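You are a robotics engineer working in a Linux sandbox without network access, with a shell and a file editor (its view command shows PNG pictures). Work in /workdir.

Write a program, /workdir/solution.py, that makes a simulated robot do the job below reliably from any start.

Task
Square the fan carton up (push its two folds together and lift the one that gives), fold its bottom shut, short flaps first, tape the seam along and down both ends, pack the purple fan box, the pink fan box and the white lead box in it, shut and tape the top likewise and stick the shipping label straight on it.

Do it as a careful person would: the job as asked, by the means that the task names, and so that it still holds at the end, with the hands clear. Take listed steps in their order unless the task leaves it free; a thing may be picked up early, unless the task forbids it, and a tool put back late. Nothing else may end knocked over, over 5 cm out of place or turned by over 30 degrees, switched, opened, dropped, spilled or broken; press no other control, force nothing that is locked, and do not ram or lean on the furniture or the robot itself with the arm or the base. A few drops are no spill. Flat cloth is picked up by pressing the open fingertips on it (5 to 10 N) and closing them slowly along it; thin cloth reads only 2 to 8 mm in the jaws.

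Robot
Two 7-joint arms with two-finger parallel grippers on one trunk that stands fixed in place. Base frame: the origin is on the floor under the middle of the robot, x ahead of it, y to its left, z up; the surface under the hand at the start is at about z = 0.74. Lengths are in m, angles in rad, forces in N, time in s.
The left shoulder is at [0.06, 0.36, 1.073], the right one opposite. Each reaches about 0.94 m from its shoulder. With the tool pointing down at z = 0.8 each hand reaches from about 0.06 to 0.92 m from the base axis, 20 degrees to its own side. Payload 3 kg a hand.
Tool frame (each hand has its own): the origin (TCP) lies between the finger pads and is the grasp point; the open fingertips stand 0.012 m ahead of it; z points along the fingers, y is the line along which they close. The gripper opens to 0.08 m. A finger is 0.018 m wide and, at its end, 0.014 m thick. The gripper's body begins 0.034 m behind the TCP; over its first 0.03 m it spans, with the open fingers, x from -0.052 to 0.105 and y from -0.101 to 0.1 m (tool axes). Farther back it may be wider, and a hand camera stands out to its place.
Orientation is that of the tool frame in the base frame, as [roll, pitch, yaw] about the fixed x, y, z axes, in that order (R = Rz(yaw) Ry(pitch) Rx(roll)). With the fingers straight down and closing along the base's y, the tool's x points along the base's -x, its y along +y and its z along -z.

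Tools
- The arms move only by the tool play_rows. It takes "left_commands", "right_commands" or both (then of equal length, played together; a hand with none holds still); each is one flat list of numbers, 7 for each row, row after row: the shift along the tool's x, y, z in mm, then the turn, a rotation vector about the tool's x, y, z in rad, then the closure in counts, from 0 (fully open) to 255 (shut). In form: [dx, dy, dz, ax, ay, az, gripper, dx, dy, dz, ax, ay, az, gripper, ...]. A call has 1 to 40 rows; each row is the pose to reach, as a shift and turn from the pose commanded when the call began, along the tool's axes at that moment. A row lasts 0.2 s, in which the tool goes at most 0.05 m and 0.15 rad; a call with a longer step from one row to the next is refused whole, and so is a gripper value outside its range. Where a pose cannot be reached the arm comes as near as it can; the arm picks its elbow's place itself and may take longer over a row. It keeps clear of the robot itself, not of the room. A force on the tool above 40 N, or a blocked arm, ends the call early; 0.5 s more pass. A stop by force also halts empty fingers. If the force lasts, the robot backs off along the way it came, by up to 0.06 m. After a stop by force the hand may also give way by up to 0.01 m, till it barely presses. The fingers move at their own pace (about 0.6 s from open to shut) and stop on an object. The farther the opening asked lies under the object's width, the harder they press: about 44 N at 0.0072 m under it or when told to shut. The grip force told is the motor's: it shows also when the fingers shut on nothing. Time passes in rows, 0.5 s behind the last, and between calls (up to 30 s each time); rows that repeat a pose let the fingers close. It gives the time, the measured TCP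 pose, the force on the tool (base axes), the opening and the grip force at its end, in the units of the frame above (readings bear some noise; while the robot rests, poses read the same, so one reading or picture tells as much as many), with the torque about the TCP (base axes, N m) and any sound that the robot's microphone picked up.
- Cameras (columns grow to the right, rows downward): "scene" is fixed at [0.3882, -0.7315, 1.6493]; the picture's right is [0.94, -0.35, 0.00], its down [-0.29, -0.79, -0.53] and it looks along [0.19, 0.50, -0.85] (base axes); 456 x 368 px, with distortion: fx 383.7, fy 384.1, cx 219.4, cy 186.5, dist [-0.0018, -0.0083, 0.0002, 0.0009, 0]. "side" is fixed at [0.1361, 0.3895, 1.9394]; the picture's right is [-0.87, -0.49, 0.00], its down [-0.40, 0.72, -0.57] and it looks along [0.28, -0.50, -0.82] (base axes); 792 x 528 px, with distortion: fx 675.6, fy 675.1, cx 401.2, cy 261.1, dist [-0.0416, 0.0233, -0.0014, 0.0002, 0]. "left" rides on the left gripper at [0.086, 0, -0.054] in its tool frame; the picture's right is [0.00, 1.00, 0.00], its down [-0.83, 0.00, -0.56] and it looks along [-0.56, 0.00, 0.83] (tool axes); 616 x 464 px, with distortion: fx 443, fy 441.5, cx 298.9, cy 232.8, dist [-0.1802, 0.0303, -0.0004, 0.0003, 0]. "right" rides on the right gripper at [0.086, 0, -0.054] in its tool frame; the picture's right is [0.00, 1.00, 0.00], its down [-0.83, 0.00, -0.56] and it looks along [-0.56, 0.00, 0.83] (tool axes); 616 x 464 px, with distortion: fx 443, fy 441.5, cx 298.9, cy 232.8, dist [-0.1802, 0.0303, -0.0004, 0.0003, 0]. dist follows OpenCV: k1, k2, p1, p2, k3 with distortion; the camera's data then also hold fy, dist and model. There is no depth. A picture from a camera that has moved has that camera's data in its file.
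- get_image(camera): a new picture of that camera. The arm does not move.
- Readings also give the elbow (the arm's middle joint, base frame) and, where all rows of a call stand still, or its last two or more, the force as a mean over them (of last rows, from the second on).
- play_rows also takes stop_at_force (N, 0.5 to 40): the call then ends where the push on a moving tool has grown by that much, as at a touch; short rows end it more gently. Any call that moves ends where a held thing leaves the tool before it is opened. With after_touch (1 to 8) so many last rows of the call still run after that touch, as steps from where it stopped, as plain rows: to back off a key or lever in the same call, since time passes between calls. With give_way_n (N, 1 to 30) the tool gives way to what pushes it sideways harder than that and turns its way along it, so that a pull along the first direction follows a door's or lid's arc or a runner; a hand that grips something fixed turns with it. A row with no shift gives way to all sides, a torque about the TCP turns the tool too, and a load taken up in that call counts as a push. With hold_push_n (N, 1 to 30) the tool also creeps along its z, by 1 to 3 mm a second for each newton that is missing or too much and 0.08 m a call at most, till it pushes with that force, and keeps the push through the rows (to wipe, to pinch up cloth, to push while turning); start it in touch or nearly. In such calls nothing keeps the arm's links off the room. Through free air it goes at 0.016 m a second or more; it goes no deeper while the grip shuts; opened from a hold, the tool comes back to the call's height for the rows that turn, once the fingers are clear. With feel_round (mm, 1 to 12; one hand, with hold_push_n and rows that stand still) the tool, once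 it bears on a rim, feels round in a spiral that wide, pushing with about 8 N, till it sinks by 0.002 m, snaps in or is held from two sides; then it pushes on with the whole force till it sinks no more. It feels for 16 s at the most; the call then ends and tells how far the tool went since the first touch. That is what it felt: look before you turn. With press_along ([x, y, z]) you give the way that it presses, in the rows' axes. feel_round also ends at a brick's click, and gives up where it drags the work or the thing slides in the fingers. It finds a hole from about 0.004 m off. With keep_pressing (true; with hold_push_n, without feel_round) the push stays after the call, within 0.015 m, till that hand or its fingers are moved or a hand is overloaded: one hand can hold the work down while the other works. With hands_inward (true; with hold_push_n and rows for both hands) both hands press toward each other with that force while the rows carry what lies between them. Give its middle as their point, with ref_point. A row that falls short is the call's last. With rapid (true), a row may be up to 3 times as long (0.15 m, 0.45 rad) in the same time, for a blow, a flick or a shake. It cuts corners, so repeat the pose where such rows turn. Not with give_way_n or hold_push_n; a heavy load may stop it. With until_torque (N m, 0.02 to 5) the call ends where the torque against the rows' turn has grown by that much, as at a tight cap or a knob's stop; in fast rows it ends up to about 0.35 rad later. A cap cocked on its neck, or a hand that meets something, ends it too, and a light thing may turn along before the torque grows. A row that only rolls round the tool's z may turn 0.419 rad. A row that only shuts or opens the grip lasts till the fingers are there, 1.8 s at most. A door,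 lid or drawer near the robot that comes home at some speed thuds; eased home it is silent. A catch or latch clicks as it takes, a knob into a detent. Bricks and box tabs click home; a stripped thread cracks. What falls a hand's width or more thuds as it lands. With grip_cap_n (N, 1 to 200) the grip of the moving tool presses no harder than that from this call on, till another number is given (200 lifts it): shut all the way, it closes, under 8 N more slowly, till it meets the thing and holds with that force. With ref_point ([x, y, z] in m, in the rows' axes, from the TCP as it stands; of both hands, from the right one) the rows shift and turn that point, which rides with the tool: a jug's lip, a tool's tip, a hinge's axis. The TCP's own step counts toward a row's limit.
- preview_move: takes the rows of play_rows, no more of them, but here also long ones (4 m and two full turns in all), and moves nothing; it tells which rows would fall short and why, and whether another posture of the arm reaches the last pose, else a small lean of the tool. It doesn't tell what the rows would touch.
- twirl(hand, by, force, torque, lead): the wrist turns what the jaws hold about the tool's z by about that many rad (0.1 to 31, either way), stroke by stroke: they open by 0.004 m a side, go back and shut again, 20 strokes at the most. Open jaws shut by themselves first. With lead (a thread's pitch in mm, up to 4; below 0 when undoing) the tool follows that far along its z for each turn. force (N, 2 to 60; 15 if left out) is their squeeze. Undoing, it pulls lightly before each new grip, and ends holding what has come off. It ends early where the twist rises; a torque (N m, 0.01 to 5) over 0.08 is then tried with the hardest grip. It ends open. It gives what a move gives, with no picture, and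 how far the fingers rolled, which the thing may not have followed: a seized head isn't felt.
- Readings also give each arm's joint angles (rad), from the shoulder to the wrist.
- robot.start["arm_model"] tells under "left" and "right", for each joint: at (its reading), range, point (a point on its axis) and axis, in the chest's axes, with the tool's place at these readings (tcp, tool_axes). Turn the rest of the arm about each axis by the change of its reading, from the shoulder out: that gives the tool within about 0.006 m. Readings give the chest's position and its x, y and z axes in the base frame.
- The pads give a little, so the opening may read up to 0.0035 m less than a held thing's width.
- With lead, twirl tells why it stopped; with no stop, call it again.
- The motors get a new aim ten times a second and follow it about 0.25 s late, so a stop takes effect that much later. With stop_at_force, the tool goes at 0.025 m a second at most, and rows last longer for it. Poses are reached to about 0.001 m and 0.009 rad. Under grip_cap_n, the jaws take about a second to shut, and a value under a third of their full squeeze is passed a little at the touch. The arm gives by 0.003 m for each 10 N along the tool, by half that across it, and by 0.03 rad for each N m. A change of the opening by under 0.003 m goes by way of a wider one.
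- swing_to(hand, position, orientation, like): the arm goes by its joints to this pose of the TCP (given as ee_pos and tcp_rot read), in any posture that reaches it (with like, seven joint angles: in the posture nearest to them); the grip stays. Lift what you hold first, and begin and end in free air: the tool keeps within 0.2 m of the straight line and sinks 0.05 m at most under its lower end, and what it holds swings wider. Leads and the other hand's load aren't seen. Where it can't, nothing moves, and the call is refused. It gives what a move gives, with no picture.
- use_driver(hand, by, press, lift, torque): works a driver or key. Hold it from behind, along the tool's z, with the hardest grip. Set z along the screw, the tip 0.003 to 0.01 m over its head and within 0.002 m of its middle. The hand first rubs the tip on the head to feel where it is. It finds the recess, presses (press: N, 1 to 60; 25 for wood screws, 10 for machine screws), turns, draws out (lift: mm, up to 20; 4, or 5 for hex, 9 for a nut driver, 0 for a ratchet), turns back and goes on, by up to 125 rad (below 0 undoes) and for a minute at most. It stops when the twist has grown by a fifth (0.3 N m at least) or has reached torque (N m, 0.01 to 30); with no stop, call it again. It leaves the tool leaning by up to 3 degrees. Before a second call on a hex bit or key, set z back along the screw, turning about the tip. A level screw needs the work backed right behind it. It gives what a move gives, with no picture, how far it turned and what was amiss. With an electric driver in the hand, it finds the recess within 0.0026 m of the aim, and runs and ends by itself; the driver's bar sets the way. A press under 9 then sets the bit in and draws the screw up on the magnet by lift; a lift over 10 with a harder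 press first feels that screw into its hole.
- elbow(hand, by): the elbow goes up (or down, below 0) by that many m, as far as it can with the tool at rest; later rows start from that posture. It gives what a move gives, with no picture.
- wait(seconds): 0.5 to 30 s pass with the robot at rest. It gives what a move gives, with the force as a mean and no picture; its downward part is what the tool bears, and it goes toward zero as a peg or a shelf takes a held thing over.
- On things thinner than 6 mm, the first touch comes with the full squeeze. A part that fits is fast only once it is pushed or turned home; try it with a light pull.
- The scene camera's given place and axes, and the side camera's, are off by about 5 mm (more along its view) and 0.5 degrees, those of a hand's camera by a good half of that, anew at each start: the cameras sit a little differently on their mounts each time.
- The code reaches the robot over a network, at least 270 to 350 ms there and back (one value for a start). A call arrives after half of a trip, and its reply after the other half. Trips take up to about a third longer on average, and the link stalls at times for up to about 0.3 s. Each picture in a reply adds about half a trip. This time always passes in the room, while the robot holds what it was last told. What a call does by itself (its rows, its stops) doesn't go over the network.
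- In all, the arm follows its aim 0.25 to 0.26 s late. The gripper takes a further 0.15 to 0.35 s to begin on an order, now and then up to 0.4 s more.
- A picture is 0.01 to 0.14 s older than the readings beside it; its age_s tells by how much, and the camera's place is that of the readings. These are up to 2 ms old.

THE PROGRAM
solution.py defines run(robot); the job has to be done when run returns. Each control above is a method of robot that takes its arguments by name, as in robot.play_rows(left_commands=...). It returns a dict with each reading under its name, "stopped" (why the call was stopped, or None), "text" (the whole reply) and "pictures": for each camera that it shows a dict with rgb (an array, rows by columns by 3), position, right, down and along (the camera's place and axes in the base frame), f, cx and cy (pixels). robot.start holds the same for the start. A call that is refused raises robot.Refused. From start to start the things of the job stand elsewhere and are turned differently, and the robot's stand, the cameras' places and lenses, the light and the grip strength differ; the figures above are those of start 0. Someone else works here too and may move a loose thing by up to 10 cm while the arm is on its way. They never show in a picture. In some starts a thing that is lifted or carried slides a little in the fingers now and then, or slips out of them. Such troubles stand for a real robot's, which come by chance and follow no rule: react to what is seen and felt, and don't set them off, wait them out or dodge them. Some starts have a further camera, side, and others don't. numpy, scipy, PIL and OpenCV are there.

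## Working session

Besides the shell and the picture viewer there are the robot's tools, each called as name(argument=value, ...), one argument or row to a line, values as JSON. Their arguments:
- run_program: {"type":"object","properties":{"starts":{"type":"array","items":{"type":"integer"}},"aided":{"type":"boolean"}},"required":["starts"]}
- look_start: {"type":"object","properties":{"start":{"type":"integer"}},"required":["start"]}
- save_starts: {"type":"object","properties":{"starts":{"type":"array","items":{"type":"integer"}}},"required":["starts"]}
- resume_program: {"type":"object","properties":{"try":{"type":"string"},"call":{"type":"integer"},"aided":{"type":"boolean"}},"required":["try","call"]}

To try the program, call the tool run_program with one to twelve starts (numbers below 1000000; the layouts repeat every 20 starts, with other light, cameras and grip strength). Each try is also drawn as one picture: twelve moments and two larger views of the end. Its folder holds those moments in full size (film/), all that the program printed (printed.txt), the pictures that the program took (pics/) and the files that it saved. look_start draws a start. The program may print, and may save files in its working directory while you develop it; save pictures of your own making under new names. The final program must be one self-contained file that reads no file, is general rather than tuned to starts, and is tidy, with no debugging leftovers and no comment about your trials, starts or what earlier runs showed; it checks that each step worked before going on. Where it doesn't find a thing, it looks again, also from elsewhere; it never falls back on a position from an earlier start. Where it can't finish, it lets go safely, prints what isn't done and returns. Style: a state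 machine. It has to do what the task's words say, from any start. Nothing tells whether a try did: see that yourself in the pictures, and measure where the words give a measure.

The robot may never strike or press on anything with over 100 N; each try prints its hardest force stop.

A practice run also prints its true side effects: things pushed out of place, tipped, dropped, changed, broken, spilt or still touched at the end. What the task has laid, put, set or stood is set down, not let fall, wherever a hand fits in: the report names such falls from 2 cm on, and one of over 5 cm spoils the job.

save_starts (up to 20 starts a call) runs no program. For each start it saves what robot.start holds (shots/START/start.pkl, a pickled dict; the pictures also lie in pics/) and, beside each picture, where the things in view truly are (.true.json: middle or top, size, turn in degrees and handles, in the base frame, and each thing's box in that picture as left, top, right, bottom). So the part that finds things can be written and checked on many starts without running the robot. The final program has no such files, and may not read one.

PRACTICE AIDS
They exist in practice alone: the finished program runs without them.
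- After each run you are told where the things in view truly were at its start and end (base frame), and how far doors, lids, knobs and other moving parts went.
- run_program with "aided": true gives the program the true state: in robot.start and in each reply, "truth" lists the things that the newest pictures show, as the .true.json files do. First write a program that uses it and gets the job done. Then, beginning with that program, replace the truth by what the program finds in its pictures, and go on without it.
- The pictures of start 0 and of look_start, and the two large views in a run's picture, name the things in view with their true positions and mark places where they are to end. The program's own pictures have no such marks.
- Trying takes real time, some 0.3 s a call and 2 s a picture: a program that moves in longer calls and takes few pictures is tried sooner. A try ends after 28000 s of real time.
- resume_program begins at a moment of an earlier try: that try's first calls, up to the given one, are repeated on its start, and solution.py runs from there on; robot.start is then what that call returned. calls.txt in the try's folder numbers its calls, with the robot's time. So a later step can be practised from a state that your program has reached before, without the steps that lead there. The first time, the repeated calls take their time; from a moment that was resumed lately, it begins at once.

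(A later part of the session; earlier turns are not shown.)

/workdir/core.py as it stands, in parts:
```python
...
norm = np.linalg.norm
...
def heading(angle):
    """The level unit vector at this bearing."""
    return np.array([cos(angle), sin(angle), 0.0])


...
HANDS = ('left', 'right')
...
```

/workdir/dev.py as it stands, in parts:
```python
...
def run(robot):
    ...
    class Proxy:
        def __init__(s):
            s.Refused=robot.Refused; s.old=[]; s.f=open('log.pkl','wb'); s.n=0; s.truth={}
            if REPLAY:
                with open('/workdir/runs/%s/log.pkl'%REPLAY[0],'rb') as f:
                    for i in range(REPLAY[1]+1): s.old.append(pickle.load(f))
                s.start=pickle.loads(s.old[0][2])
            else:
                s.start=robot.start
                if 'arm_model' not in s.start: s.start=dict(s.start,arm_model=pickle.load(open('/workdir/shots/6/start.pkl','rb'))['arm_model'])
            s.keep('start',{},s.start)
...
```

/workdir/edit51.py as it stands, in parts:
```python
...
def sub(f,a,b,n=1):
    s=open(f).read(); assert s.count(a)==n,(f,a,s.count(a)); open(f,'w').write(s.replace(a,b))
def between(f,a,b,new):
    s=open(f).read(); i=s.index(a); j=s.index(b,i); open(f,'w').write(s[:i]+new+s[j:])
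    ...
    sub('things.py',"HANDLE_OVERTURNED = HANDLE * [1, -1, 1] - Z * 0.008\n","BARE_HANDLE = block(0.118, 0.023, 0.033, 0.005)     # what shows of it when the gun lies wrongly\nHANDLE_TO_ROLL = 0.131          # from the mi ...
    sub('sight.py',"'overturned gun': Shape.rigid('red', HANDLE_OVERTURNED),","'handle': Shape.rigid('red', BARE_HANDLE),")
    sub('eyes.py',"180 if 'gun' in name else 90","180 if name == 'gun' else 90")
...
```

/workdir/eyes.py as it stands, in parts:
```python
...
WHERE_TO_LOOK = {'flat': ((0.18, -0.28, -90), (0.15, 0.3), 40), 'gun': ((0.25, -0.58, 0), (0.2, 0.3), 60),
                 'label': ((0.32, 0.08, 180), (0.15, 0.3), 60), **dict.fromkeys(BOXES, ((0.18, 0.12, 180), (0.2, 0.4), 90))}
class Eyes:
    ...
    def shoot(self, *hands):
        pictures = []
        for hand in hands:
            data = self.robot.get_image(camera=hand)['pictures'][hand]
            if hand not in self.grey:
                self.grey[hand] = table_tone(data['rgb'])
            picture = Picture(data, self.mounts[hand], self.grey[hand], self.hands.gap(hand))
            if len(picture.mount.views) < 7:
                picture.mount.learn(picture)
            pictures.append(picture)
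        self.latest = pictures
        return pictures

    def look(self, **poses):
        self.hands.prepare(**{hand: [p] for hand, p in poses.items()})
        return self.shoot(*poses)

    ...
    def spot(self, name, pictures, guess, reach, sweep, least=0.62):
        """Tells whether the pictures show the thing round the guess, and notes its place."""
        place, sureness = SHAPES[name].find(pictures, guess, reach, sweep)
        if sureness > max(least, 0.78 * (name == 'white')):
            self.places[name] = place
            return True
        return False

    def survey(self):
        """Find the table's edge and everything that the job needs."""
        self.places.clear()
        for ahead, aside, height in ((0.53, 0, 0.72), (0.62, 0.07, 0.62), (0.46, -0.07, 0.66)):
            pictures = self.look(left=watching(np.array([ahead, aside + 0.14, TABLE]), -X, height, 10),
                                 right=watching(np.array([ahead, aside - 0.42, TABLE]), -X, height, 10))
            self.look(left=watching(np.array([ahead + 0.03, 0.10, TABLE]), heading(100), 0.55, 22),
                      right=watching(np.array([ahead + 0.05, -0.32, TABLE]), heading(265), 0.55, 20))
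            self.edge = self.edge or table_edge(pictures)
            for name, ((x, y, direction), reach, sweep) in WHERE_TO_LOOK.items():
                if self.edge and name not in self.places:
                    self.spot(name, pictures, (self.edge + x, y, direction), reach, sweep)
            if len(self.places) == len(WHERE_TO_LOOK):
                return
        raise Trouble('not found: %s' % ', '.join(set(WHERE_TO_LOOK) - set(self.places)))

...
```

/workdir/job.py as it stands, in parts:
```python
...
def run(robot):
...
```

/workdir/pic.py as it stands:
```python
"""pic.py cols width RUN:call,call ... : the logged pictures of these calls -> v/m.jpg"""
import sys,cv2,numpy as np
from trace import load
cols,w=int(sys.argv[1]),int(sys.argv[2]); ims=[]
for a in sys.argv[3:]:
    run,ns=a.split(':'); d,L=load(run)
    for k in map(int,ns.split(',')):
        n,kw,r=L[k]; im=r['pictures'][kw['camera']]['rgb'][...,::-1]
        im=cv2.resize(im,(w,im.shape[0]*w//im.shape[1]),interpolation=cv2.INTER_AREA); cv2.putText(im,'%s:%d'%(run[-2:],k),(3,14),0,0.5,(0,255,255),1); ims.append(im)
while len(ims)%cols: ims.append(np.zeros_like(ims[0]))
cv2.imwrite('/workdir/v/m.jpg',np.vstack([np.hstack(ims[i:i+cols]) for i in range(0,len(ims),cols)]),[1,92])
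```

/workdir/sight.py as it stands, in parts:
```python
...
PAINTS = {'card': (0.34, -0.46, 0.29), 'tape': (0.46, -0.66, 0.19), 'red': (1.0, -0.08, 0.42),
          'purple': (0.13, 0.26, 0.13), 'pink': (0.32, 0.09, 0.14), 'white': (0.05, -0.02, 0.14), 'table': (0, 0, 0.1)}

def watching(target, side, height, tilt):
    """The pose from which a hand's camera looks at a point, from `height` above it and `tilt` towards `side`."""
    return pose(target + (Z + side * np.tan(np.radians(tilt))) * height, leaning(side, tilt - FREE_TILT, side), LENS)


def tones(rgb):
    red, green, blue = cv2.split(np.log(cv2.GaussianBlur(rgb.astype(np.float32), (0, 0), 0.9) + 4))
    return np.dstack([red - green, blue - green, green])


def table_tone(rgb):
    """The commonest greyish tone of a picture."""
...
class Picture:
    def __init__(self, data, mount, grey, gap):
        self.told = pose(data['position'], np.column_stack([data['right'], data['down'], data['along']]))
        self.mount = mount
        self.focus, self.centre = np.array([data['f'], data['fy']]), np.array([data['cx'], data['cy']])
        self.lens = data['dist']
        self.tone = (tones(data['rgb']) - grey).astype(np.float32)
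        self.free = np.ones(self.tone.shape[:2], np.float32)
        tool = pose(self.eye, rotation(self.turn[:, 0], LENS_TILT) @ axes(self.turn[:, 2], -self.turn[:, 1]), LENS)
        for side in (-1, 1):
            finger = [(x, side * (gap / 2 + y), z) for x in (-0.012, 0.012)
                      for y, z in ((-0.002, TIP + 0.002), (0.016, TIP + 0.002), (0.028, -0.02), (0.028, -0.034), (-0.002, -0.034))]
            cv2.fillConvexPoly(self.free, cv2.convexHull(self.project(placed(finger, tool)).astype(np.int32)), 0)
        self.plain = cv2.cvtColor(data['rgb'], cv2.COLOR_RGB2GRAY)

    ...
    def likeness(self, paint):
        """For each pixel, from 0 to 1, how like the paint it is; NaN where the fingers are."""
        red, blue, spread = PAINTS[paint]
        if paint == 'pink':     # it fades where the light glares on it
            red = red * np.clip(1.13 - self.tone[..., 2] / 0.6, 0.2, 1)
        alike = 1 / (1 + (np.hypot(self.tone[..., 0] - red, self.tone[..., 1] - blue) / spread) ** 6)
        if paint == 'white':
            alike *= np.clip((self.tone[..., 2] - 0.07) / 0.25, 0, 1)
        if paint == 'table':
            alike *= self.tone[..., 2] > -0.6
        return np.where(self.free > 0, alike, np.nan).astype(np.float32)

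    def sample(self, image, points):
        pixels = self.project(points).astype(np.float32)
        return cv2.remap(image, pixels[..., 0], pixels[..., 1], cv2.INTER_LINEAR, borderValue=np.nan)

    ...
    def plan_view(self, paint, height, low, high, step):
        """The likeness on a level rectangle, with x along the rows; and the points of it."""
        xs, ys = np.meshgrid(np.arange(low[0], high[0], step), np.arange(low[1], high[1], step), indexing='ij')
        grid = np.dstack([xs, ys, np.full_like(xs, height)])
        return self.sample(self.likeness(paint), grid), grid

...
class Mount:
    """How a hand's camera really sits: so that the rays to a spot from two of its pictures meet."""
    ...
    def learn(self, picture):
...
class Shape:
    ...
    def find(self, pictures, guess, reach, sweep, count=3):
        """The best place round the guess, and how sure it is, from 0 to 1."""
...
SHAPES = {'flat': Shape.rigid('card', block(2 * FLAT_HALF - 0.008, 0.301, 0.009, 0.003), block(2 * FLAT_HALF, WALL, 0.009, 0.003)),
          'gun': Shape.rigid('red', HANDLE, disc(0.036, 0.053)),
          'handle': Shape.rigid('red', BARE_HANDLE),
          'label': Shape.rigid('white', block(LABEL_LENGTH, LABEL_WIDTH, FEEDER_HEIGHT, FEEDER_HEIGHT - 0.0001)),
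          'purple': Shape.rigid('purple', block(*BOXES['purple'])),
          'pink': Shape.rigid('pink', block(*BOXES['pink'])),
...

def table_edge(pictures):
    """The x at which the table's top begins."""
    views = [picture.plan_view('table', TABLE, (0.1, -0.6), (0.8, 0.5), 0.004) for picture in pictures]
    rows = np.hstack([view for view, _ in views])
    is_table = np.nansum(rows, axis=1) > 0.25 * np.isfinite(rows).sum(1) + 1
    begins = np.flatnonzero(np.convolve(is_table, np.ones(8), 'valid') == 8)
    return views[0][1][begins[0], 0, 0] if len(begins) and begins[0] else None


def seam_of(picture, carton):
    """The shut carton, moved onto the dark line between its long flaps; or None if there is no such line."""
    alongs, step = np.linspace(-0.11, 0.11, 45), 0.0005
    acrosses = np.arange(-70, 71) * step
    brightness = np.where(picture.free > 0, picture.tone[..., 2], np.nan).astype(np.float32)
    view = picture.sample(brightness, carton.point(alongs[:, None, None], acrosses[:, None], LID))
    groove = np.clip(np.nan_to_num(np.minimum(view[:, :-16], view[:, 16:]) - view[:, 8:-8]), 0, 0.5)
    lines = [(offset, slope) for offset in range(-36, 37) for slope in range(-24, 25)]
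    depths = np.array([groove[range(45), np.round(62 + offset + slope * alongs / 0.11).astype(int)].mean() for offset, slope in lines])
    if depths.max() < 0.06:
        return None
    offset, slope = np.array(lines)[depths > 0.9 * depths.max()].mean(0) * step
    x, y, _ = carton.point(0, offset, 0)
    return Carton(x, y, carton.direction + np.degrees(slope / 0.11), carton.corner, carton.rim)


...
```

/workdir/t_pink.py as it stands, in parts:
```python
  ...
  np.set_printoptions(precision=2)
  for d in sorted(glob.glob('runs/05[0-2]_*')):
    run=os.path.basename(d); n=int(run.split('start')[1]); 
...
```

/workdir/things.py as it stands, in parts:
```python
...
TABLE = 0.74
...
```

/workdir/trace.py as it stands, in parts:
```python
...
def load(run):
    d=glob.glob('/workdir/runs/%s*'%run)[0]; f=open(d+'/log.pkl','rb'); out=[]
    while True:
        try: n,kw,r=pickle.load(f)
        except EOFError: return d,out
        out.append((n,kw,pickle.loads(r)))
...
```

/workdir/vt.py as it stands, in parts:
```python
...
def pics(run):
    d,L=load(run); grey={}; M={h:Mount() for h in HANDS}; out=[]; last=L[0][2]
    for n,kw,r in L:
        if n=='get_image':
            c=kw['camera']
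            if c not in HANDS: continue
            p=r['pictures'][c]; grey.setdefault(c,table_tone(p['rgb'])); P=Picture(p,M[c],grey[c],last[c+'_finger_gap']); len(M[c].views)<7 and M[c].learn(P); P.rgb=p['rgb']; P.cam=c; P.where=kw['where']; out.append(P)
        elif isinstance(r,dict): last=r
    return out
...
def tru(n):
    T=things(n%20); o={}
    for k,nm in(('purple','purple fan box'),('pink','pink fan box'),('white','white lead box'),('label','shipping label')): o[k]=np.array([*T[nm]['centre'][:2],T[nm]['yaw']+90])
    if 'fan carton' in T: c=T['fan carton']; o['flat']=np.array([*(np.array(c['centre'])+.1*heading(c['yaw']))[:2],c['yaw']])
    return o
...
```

```bash
cd /workdir && export OMP_NUM_THREADS=1 OPENBLAS_NUM_THREADS=1 && cat > edit53.py <<'EOF'
from edit51 import sub, between
between('sight.py',"        red, blue, spread = PAINTS[paint]","        if paint == 'table':",'''        tint, spread = np.array(PAINTS[paint][:2]), PAINTS[paint][2]
        if paint in ('pink', 'purple'):     # pale tints fade where the light is more than the camera can take
            faded = np.clip(self.brightest - self.tone[..., 2:] - self.grey[:2], 0.2 * tint, tint)
            tint, spread = faded, spread * np.sqrt(norm(faded, axis=2) / norm(tint))
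        alike = 1 / (1 + (norm(self.tone[..., :2] - tint, axis=2) / spread) ** 6)
        if paint == 'white':
            alike *= np.clip(self.tone[..., 2] / min(self.brightest, 0.32) * 1.28 - 0.28, 0, 1)
''')
sub('sight.py',"""        self.tone = (tones(data['rgb']) - grey).astype(np.float32)
""","""        self.tone = (tones(data['rgb']) - grey).astype(np.float32)
        self.grey, self.brightest = grey, np.log(259) - grey[2]
""")
sub('eyes.py',"""            self.look(left=watching(np.array([ahead + 0.03, 0.10, TABLE]), heading(100), 0.55, 22),
                      right=watching(np.array([ahead + 0.05, -0.32, TABLE]), heading(265), 0.55, 20))
            self.edge = self.edge or table_edge(pictures)
            for name, ((x, y, direction), reach, sweep) in WHERE_TO_LOOK.items():
                if self.edge and name not in self.places:
                    self.spot(name, pictures, (self.edge + x, y, direction), reach, sweep)
""","""            aslant = self.look(left=watching(np.array([ahead + 0.03, 0.10, TABLE]), heading(100), 0.55, 22),
                               right=watching(np.array([ahead + 0.05, -0.32, TABLE]), heading(265), 0.55, 20))
            self.edge = self.edge or table_edge(pictures)
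            for views, (name, ((x, y, direction), reach, sweep)) in product((pictures, aslant), WHERE_TO_LOOK.items()):
                if self.edge and name not in self.places:
                    self.spot(name, views, (self.edge + x, y, direction), reach, sweep)
""")
EOF
python3 edit53.py; cat > t_gain.py <<'EOF'
"""t_gain.py G RUN.. : survey with the exposure raised so that the table reads G"""
exec(open('vt.py').read()); exec(open('eyes.py').read())
def first(run,G,k=4):
    d,L=load(run+'/' if 0 else run); grey={}; gain={}; M={h:Mount() for h in HANDS}; out=[]; last=L[0][2]
    for n,kw,r in L:
        if n=='get_image':
            c=kw['camera']; p=dict(r['pictures'][c]); gain.setdefault(c,G/np.exp(table_tone(p['rgb'])[2]) if G else 1); p['rgb']=np.clip(p['rgb']*gain[c],0,255).astype(np.uint8)
            grey.setdefault(c,table_tone(p['rgb'])); P=Picture(p,M[c],grey[c],last[c+'_finger_gap']); P.rgb=p['rgb']; M[c].learn(P); out.append(P)
            if len(out)==k: break
        elif isinstance(r,dict): last=r
    return out
def one(run):
    G=float(sys.argv[1]); n=int(run.split('start')[1]); P=first(run,G); T=tru(n); edge=table_edge(P[:2]); o='%s g%d edge %s'%(run,np.exp(P[0].grey[2]),edge and '%.2f'%edge)
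    for name,((x,y,d),reach,sweep) in WHERE_TO_LOOK.items():
        if not edge: break
        for ps in(P[:2],P[2:]):
            pl,s=SHAPES[name].find(ps,(edge+x,y,d),reach,sweep); e=norm(pl[:2]-T[name][:2])*1000 if pl is not None and name in T else -1
            o+=' %s %.2f%s'%(name[:2],s,'(%.0f)'%e if e>5 else '')
            if s>.8: break
    return o
from multiprocessing import Pool
with Pool(2) as p:
    for o in p.imap(one,sys.argv[2:]): print(o)
EOF
R="052_start118 050_start27 052_start104 052_start110 050_start47 052_start101 052_start109 052_start119 052_start117 052_start116"; for g in 0 200 215; do timeout 250 python3 t_gain.py $g $R; done
```

```text
052_start118 g198 edge 0.40 fl 0.97 gu 0.91 la 0.94 pu 0.95 pi 0.91 wh 0.94
050_start27 g179 edge 0.25 fl 0.99 gu 0.88 la 0.94 pu 0.98 pi 0.84 wh 0.92
052_start104 g170 edge 0.25 fl 0.98 gu 0.88 la 0.94 pu 0.99 pi 0.94 wh 0.93
052_start110 g167 edge 0.35 fl 0.97 gu 0.89 la 0.98 pu 0.95 pi 0.92 wh 0.95
050_start47 g141 edge 0.25 fl 0.98 gu 0.87 la 0.96 pu 0.96 pi 0.86 wh 0.91
052_start101 g146 edge 0.20 fl 0.94 gu 0.84 la 0.96 pu 0.94 pi 0.85 wh 0.90
052_start109 g140 edge 0.35 fl 0.97 gu 0.91 la 0.96 pu 0.94 pi 0.95 wh 0.90
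052_start119 g158 edge 0.20 fl 0.94 gu 0.90 la 0.96 pu 0.96 pi 0.91 wh 0.91
052_start117 g142 edge 0.50 fl 0.97 gu 0.88 la 0.96 pu 0.96 pi 0.92 wh 0.91
052_start116 g155 edge 0.40 fl 0.98 gu 0.87 la 0.95 pu 0.93 pi 0.89 wh 0.93
052_start118 g199 edge 0.32 fl 0.97 gu 0.92 la 0.94 pu 0.94 pi 0.95 wh 0.90
050_start27 g198 edge 0.25 fl 0.99 gu 0.88 la 0.94 pu 0.98 pi 0.84 wh 0.91
052_start104 g195 edge 0.25 fl 0.98 gu 0.89 la 0.92 pu 0.99 pi 0.95 wh 0.93
052_start110 g201 edge 0.35 fl 0.98 gu 0.89 la 0.96 pu 0.95 pi 0.93 wh 0.94
050_start47 g205 edge 0.25 fl 0.98 gu 0.87 la 0.93 pu 0.96 pi 0.84 wh 0.88
052_start101 g203 edge 0.20 fl 0.92 gu 0.84 la 0.96 pu 0.95 pi 0.84 wh 0.90
052_start109 g208 edge 0.35 fl 0.97 gu 0.91 la 0.98 pu 0.93 pi 0.95 wh 0.89
052_start119 g202 edge 0.20 fl 0.94 gu 0.90 la 0.93 pu 0.97 pi 0.95 wh 0.90
052_start117 g200 edge 0.50 fl 0.96 gu 0.87 la 0.95 pu 0.97 pi 0.92 wh 0.91
052_start116 g197 edge 0.40 fl 0.98 gu 0.88 la 0.96 pu 0.93 pi 0.89 wh 0.92
052_start118 g215 edge 0.32 fl 0.97 gu 0.91 la 0.94 pu 0.95 pi 0.96 wh 0.91
050_start27 g220 edge 0.25 fl 0.99 gu 0.88 la 0.94 pu 0.95 pi 0.91(116) wh 0.90
052_start104 g209 edge 0.25 fl 0.98 gu 0.88 la 0.92 pu 0.99 pi 0.87 wh 0.93
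052_start110 g217 edge 0.35 fl 0.97 gu 0.89 la 0.95 pu 0.94 pi 0.92 wh 0.94
050_start47 g222 edge 0.24 fl 0.98 gu 0.87 la 0.93 pu 0.96 pi 0.83 wh 0.86
052_start101 g223 edge 0.20 fl 0.94 gu 0.85 la 0.95 pu 0.94 pi 0.81 wh 0.90
052_start109 g227 edge 0.35 fl 0.97 gu 0.90 la 0.98 pu 0.92 pi 0.95 wh 0.89
052_start119 g218 edge 0.20 fl 0.94 gu 0.90 la 0.92 pu 0.97 pi 0.93 wh 0.90
052_start117 g215 edge 0.50 fl 0.97 gu 0.87 la 0.94 pu 0.97 pi 0.92 wh 0.91
052_start116 g210 edge 0.40 fl 0.98 gu 0.88 la 0.94 pu 0.93 pi 0.89 wh 0.91
```

```bash
cd /workdir && export OMP_NUM_THREADS=1 OPENBLAS_NUM_THREADS=1 && cat > t_edge.py <<'EOF'
src=open('t_gain.py').read(); exec(src[:src.index('def one')])
EDGE=dict(zip(range(20),[.36,.21,.41,.29,.26,.26,.36,.26,.26,.35,.36,.37,.31,.31,.21,.31,.42,.51,.44,.21]))
runs=sorted(os.path.basename(d) for d in glob.glob('runs/05[0-2]_*')); seen={}; 
for r in runs: seen[int(r.split('start')[1])]=r
def get(a):
    n,r=a; d,L=load(r) if 0 else (None,None); f=open('runs/%s/log.pkl'%r,'rb'); out=[]; last=None
    while len(out)<4:
        nm,kw,x=pickle.load(f); x=pickle.loads(x)
        if nm=='get_image': out.append((x['pictures'][kw['camera']],kw['camera']))
    return n,out
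D=dict(map(get,seen.items())); pickle.dump(D,open('v/edgepics.pkl','wb'))
ims=[]
for n in sorted(D,key=lambda n:n%20):
    P=[Picture(p,Mount(),table_tone(p['rgb']),.08) for p,c in D[n][:2]]
    v=[]
    for p,(q,c) in zip(P,D[n]):
        _,grid=p.plan_view('table',TABLE,(0.1,-0.6),(0.8,0.5),0.004); v.append(np.nan_to_num(p.sample(q['rgb'].astype(np.float32),grid)))
    im=np.hstack([v[1][:,:140],v[0][:,140:]]).astype(np.uint8)[...,::-1].copy()
    e=table_edge(P); k=int((e-.1)/.004); cv2.line(im,(0,k),(30,k),(0,0,255),1); k=int((EDGE[n%20]-.1)/.004); cv2.line(im,(245,k),(275,k),(0,255,0),1)
    cv2.putText(im,'%d %+.0f'%(n,(e-EDGE[n%20])*1000),(3,170),0,.5,(0,255,255),1); ims.append(im)
while len(ims)%6: ims.append(ims[0]*0)
cv2.imwrite('v/a.jpg',np.vstack([np.hstack(ims[i:i+6]) for i in range(0,len(ims),6)]),[1,88])
EOF
python3 t_edge.py
```

```text
(no output)
```

View /workdir/v/a.jpg

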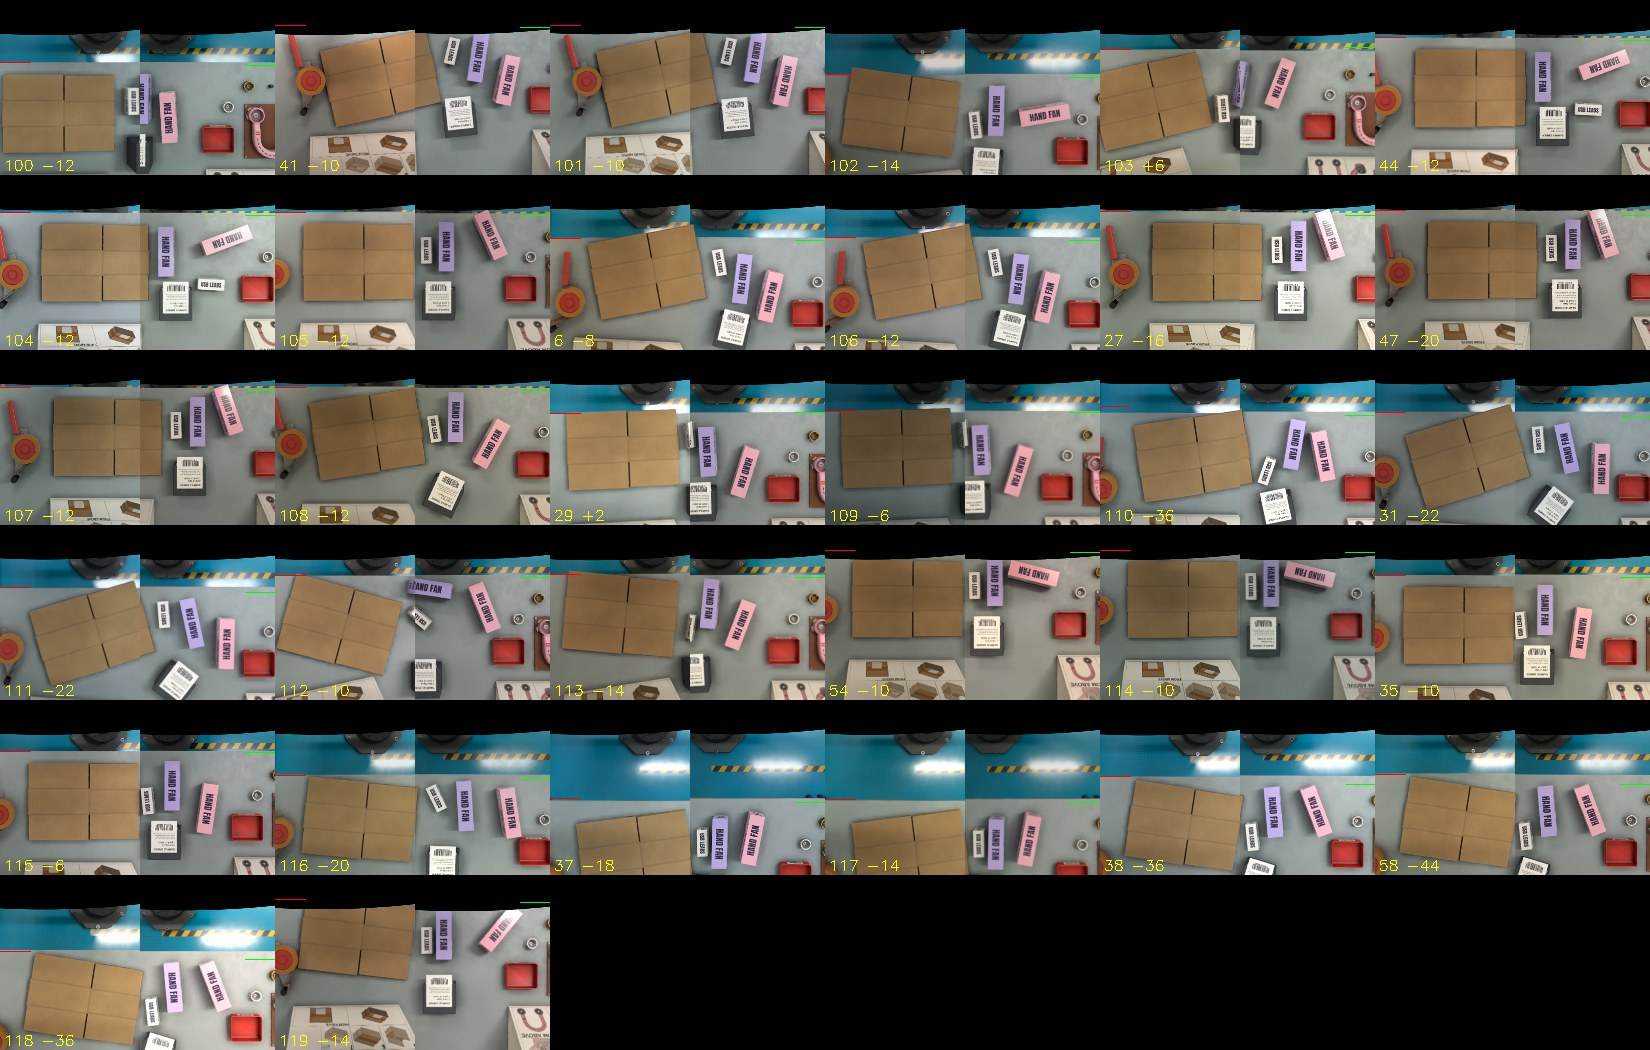

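```bash
cd /workdir && export OMP_NUM_THREADS=1 OPENBLAS_NUM_THREADS=1 && cp sight.py bak/sight_pre_edge.py && cat > edit54.py <<'EOF'
from edit51 import sub, between
sub('sight.py',"'table': (0, 0, 0.1)}","'floor': (-1.7, 0.2, 1.25)}")
sub('sight.py',"""        if paint == 'table':
            alike *= self.tone[..., 2] > -0.6
""","")
between('sight.py',"def table_edge(pictures):","def seam_of(",'''def table_edge(pictures):
    """The x at which the floor is no longer seen, as the table's top begins."""
    views = [picture.plan_view('floor', TABLE, (0.1, -0.6), (0.8, 0.5), 0.004) for picture in pictures]
    rows = np.hstack([view for view, _ in views])
    is_table = (rows > 0.5).sum(1) < 0.15 * np.isfinite(rows).sum(1) - 1
    begins = np.flatnonzero(np.convolve(is_table, np.ones(12), 'valid') == 12)
    return views[0][1][begins[0], 0, 0] if len(begins) and begins[0] else None


''')
EOF
python3 edit54.py; cat > t_edge2.py <<'EOF'
exec(open('vt.py').read())
D=pickle.load(open('v/edgepics.pkl','rb'))
def edges(n,G):
    P=[]
    for p,c in D[n][:2]:
        p=dict(p); p['rgb']=np.clip(p['rgb']*(G/np.exp(table_tone(p['rgb'])[2]) if G else 1),0,255).astype(np.uint8); P.append(Picture(p,Mount(),table_tone(p['rgb']),.08))
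    return table_edge(P) or 0
new={n:[edges(n,G) for G in(0,210)] for n in D}
exec(open('bak/sight_pre_edge.py').read())
print(' | '.join('%d: %.0f>%.0f,%.0f'%(n,edges(n,0)*1000,*np.array(new[n])*1000) for n in sorted(D,key=lambda n:n%20)))
EOF
python3 t_edge2.py
```

```text
100: 348>348,348 | 41: 200>200,200 | 101: 200>200,200 | 102: 396>400,400 | 103: 296>300,300 | 44: 248>252,252 | 104: 248>248,252 | 105: 248>252,252 | 6: 352>348,348 | 106: 348>348,348 | 27: 244>248,248 | 47: 240>244,244 | 107: 248>252,252 | 108: 248>252,252 | 29: 352>348,348 | 109: 344>344,344 | 110: 324>352,352 | 31: 348>348,348 | 111: 348>352,352 | 112: 300>300,300 | 113: 296>300,300 | 54: 200>200,200 | 114: 200>200,200 | 35: 300>300,300 | 115: 304>304,304 | 116: 400>396,396 | 37: 492>500,500 | 117: 496>500,500 | 38: 404>404,404 | 58: 396>396,396 | 118: 404>404,404 | 119: 196>200,200
```

```bash
cd /workdir && python3 trace.py 052_start110 290 345 x | cut -c1-230; grep -n . runs/052_start110/states.txt | sed -n 18,30p | tr '\n' ' '
```

```text
290 park(other(hand))| L F-0,0,0 g30 462,298,1123 | bbf=90 fbf=90 lbf=90 lw=88 rbf=90 c475,-63,792/0/90 
291 swing park(other(hand))| L F-0,-0,-0 g30 460,300,1123 
292 park(other(hand))| L F-0,0,-1 g30 359,581,1194 
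293 prepare(clear_of, **paths)| R F-0,-0,-0 g60 479,-455,1172 
294 swing prepare(clear_of, **paths)| R F0,0,0 g60 480,-460,1173 
295 prepare(clear_of, **paths)| R F0,-0,-1 g60 531,84,1032 
297 move(**{hand: path[1] for hand, pa| R F-0,0,-0 g60 596,59,837 
299 move(**stages['pick'], speed=0.05)| R F-1,-0,1 g60 596,60,781 
300 grip(**{hand: 0}, squeeze=BOX_SQUE| R F0,0,2 g39 595,60,781 
301 move(**stages['carry'], speed=0.15| R F0,-0,2 g10 596,60,929 !!stopped in row 7 (right hand): the held thing left the tool; the commanded pose is now the measured one
302 grip(**{hand: min(gap(hand) + 0.01| L F0,0,-0 g46 359,580,1194 R F0,0,0 g27 595,60,927 
303 retreat(*free)| L F0,0,-1 g46 360,580,1233 R F0,1,-0 g27 595,60,967 
304 retreat(*free)| L F-1,0,-1 g46 359,581,1234 R F0,-1,1 g27 597,61,1067 
305 retreat(*free)| L F0,0,1 g46 460,301,1123 R F-0,-0,-0 g27 482,-458,1173 
306 prepare(**{hand: [p] for hand, p i| L F-0,-0,0 g46 460,301,1124 R F-1,-1,0 g27 483,-458,1173 
307 swing prepare(**{hand: [p] for hand, p i| R F-0,1,0 g27 480,-457,1173 
308 swing prepare(**{hand: [p] for hand, p i| L F-1,-1,0 g46 462,297,1123 
309 prepare(**{hand: [p] for hand, p i| L F0,-0,0 g46 374,-19,1270 R F-0,-1,-1 g27 462,-343,1267 
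312 park(other(hand))| L F-0,-1,0 g46 461,298,1122 
313 swing park(other(hand))| L F-0,0,0 g46 460,300,1123 
314 park(other(hand))| L F-1,-0,1 g46 360,580,1191 
315 prepare(clear_of, **paths)| R F1,-0,1 g60 479,-458,1171 
316 swing prepare(clear_of, **paths)| R F0,-1,-0 g60 480,-460,1173 
317 prepare(clear_of, **paths)| R F0,1,0 g60 529,84,1032 
319 move(**{hand: path[1] for hand, pa| R F-0,-0,0 g60 618,55,835 
321 move(**stages['pick'], speed=0.05)| R F-2,-2,3 g60 617,55,807 !!stopped in row 6 (right hand): the force on the tool passed its limit at 46 N (the readings are from after the stop); the commanded pose is now the measured one
322 grip(**{hand: min(gap(hand) + 0.01| L F-0,0,1 g62 360,580,1191 R F-1,-0,0 g76 616,55,808 
323 retreat(*free)| L F0,1,-1 g62 360,580,1231 R F1,-0,-1 g76 615,54,848 
324 retreat(*free)| L F-0,0,-0 g62 360,579,1232 R F0,-0,-0 g76 616,56,1071 
325 retreat(*free)| L F0,0,0 g62 460,301,1124 R F-0,0,-0 g76 485,-446,1180 
326 prepare(**{hand: [p] for hand, p i| L F0,-0,0 g62 460,301,1123 R F-0,1,0 g76 485,-446,1180 
327 swing prepare(**{hand: [p] for hand, p i| R F0,0,0 g76 481,-456,1173 
328 swing prepare(**{hand: [p] for hand, p i| L F0,-0,-0 g62 462,297,1123 
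329 prepare(**{hand: [p] for hand, p i| L F-0,1,-0 g62 374,-18,1265 R F0,0,1 g76 462,-340,1267 
332 prepare(**together([pinches(0, 0.0| L F0,1,0 g50 462,299,1123 R F-0,0,1 g50 480,-458,1174 
333 swing prepare(**together([pinches(0, 0.0| R F-1,-0,1 g50 480,-460,1173 
334 swing prepare(**together([pinches(0, 0.0| L F0,0,0 g50 460,300,1123 
335 prepare(**together([pinches(0, 0.0| L F0,-0,-0 g50 563,-62,980 R F1,0,1 g50 392,-265,981 
336 move(*pinches(0, 0), speed=0.1)| L F-1,0,-0 g50 562,-62,932 R F-0,0,-0 g50 392,-264,930 
337 grip(left=0, right=0)| L F-1,-1,0 g3 562,-62,932 R F-0,-2,-1 g3 392,-265,929 | bbf=90 fbf=90 lbf=90 lw=88 rbf=90 c475,-62,792/0/90 
338 move(**together(way), speed=0.08, | L F-4,-2,-2 g3 564,-69,941 R F3,1,-3 g3 391,-272,940 | bbf=90 fbf=90 lbf=90 lw=88 rbf=90 c477,-69,801/-1/89 
339 move(*pinches(1, 0), speed=0.04)| L F-4,-3,2 g3 564,-70,932 R F4,1,-1 g3 390,-272,930 | bbf=90 fbf=90 lbf=90 lw=88 rbf=90 c477,-70,792/-1/89 
340 grip(left=0.04, right=0.04)| L F-0,0,0 g40 564,-70,932 R F-1,-0,-0 g40 389,-272,931 | bbf=90 fbf=90 lbf=90 lw=88 rbf=90 c476,-71,792/-1/90 
341 shift(left=Z * 0.04, right=Z * 0.0| L F0,0,-2 g40 566,-68,969 R F0,-1,1 g40 390,-272,970 
342 prepare(**{hand: [p] for hand, p i| L F0,-1,1 g40 458,301,1122 R F-0,0,1 g40 480,-460,1172 
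343 swing prepare(**{hand: [p] for hand, p i| R F-0,1,-1 g40 480,-456,1173 
344 swing prepare(**{hand: [p] for hand, p i| L F-1,0,0 g40 462,297,1123 
345 prepare(**{hand: [p] for hand, p i| L F-0,-1,0 g40 376,-24,1268 R F0,0,-1 g40 463,-348,1267 
18:259 pack 19:283 check_box 20:289 pack 21:305 check_box 22:311 pack 23:325 check_box 24:331 pack 25:363 check_box 26:369 square 27:385 fold_short 28:396 fold_long 29:418 fetch_gun 30:428 start_tape 
```

```bash
cd /workdir && python3 - <<'EOF'
import pickle,numpy as np
from trace import load
np.set_printoptions(precision=3,suppress=True)
for run,a,b in (('052_start110',296,360),('052_start116',270,300)):
    d,L=load(run); last=None
    for i,(n,kw,r) in enumerate(L):
        if a<=i<=b and isinstance(r,dict):
            for t in r.get('truth',[]):
                if t['name']=='white lead box' and (t['centre'],t['yaw'])!=last: last=(t['centre'],t['yaw']); print(run,i,t['centre'],t['yaw'],t['tilt'],t['size'])
    f=open(d+'/finds.pkl','rb')
    while True:
        try: n,fn,name,g,(pl,s),T=pickle.load(f)
        except EOFError: break
        if name=='white' and a<=n<=b: print('  find',n,g,pl,round(s,2))
EOF
python3 trace.py 052_start116 268 276 x p| cut -c1-150; python3 pic.py 3 500 052_start110:298,318,320 052_start116:271,273,283
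```

```text
052_start110 296 [0.578, 0.066, 0.76] -109.0 0 [0.04, 0.1, 0.04]
052_start110 301 [0.6, 0.06, 0.76] -106.0 0 [0.04, 0.1, 0.04]
052_start110 358 [0.6, 0.061, 0.76] -106.0 0 [0.04, 0.1, 0.04]
052_start110 359 [0.476, -0.169, 0.984] 0.0 0 [0.04, 0.1, 0.04]
052_start110 360 [0.477, -0.169, 0.791] 0.0 0 [0.04, 0.1, 0.04]
  find 296 [  0.577   0.066 160.861] [  0.577   0.066 160.679] 0.92
  find 318 [  0.577   0.066 160.679] [  0.598   0.061 164.26 ] 0.89
  find 354 [  0.598   0.061 164.26 ] [  0.598   0.061 164.143] 0.94
052_start116 270 [0.489, 0.045, 0.76] -64.0 0 [0.04, 0.1, 0.04]
052_start116 274 [0.51, 0.12, 0.76] -58.0 0 [0.04, 0.1, 0.04]
052_start116 300 [0.509, 0.12, 0.76] -58.0 0 [0.04, 0.1, 0.04]
  find 271 [  0.486   0.043 205.985] [  0.488   0.045 206.135] 0.92
  find 292 [  0.488   0.045 206.135] [  0.508   0.119 211.66 ] 0.93
  find 296 [  0.508   0.119 211.66 ] [  0.508   0.119 211.873] 0.93
268 prepare(clear_of, **paths)| L F-1,0,-0 g60 461,298,1123 | bbf=90 fbf=90 lbf=90 lw=88 rbf=90 c527,-84,792/-1/90 
269 swing prepare(clear_of, **paths)| L F-1,0,-1 g60 460,300,1123 
270 prepare(clear_of, **paths)| L F-0,-0,-0 g60 530,65,1031 
271 pic left
272 move(**{hand: path[1] for hand, pa| L F0,0,-0 g60 469,37,836 
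273 pic left
274 move(**stages['pick'], speed=0.05)| L F-0,0,0 g60 470,36,781 
275 grip(**{hand: 0}, squeeze=BOX_SQUE| L F0,-0,1 g0 470,36,781 
276 grip(**{hand: min(gap(hand) + 0.01| L F0,1,-0 g16 470,36,781 R F-0,-0,-0 g80 380,-559,1193 Traceback (most recent call last):
  File "/workdir/pic.py", line 8, in <module>
    n,kw,r=L[k]; im=r['pictures'][kw['camera']]['rgb'][...,::-1]
                                  ~~^^^^^^^^^^
KeyError: 'camera'
```

View /workdir/v/m.jpg

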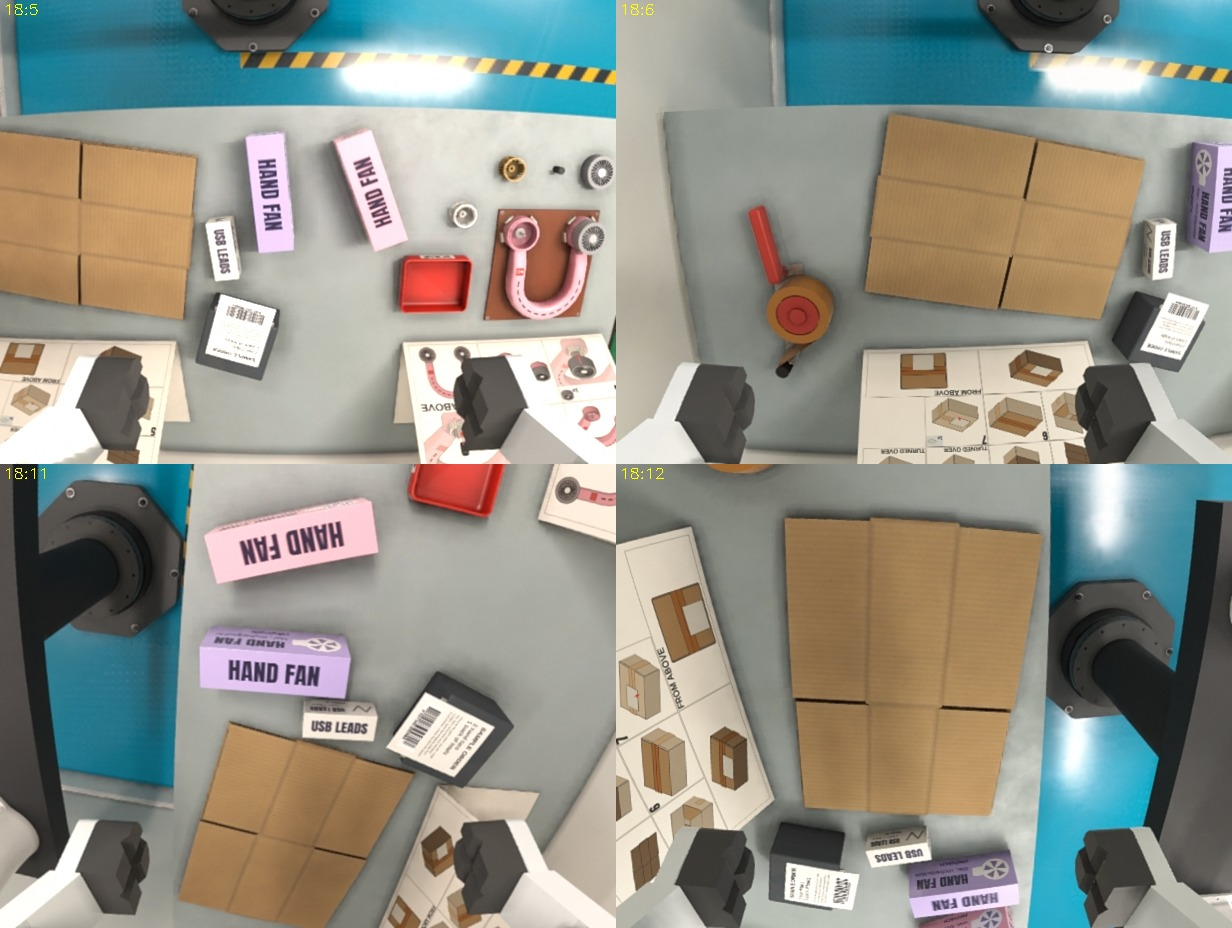

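```bash
cd /workdir && python3 pic.py 2 616 052_start110:318,320 && python3 - <<'EOF'
from trace import load
import numpy as np
d,L=load('052_start110'); print(L[321][2]['text'][:900]); print(np.reshape(L[321][1]['right_commands'],(-1,7)).round(1)); print(L[319][2]['right_tcp_rot'],L[319][2]['t'],L[320][2].get('t'),L[321][2]['t'])
for i in (356,357,358): print(i,L[i][0],[k for k in L[i][1]],L[i][2].get('right_ee_pos'),L[i][2].get('left_ee_pos'))
EOF
```

```text
t: 756.6
left_ee_pos: [0.3597, 0.5796, 1.1912]
left_tcp_rot: [3.14, 0.0, 3.14]
left_force: [0.3, -0.1, 0.0]
left_moment: [-0.02, -0.03, 0.04]
left_finger_gap: 0.0458
left_grasp_force: 0.2
left_joint angles: [-0.377, -0.609, -0.195, 2.332, -0.115, 1.41, -0.52]
left_elbow: [-0.0535, 0.3323, 1.3792]
right_ee_pos: [0.6171, 0.0548, 0.8067]
right_tcp_rot: [3.086, 0.017, 2.883]
right_force: [-2.5, -2.0, 2.9]
right_moment: [0.15, -0.13, 0.07]
right_finger_gap: 0.0601
right_grasp_force: 0.0
right_joint angles: [0.457, 0.785, 0.202, 1.642, -0.19, 0.679, 1.002]
right_elbow: [0.3021, -0.2222, 1.238]
right joints allow a turn about the tool's z of: [1.571, -5.061]
chest position: [-0.0001, 0.0, 1.0731]
chest axes: [[1.0, 0.0, 0.0001], [0.0, 1.0, 0.0001], [-0.0001, -0.0001, 1.0]]
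stops so far: 1, the hardest at 46 N
stopped in row 6 (right hand): the force on the tool passed its limit at 46 N (the rea
[[ 0.   0.   9.2  0.   0.   0.  64. ]
 [ 0.   0.  18.3  0.   0.   0.  64. ]
 [ 0.   0.  27.5  0.   0.   0.  64. ]
 [ 0.   0.  36.7  0.   0.   0.  64. ]
 [ 0.   0.  45.8  0.   0.   0.  64. ]
 [ 0.   0.  55.   0.   0.   0.  64. ]]
[3.138, -0.003, 2.866] 753.7 None 756.6
356 get_image ['camera', 'where'] None None
357 play_rows ['right_commands', 'where'] [0.6171, 0.0555, 0.7815] [0.3584, 0.5783, 1.1934]
358 play_rows ['right_commands', 'grip_cap_n', 'where'] [0.6171, 0.0555, 0.7813] [0.3584, 0.5783, 1.1934]
```

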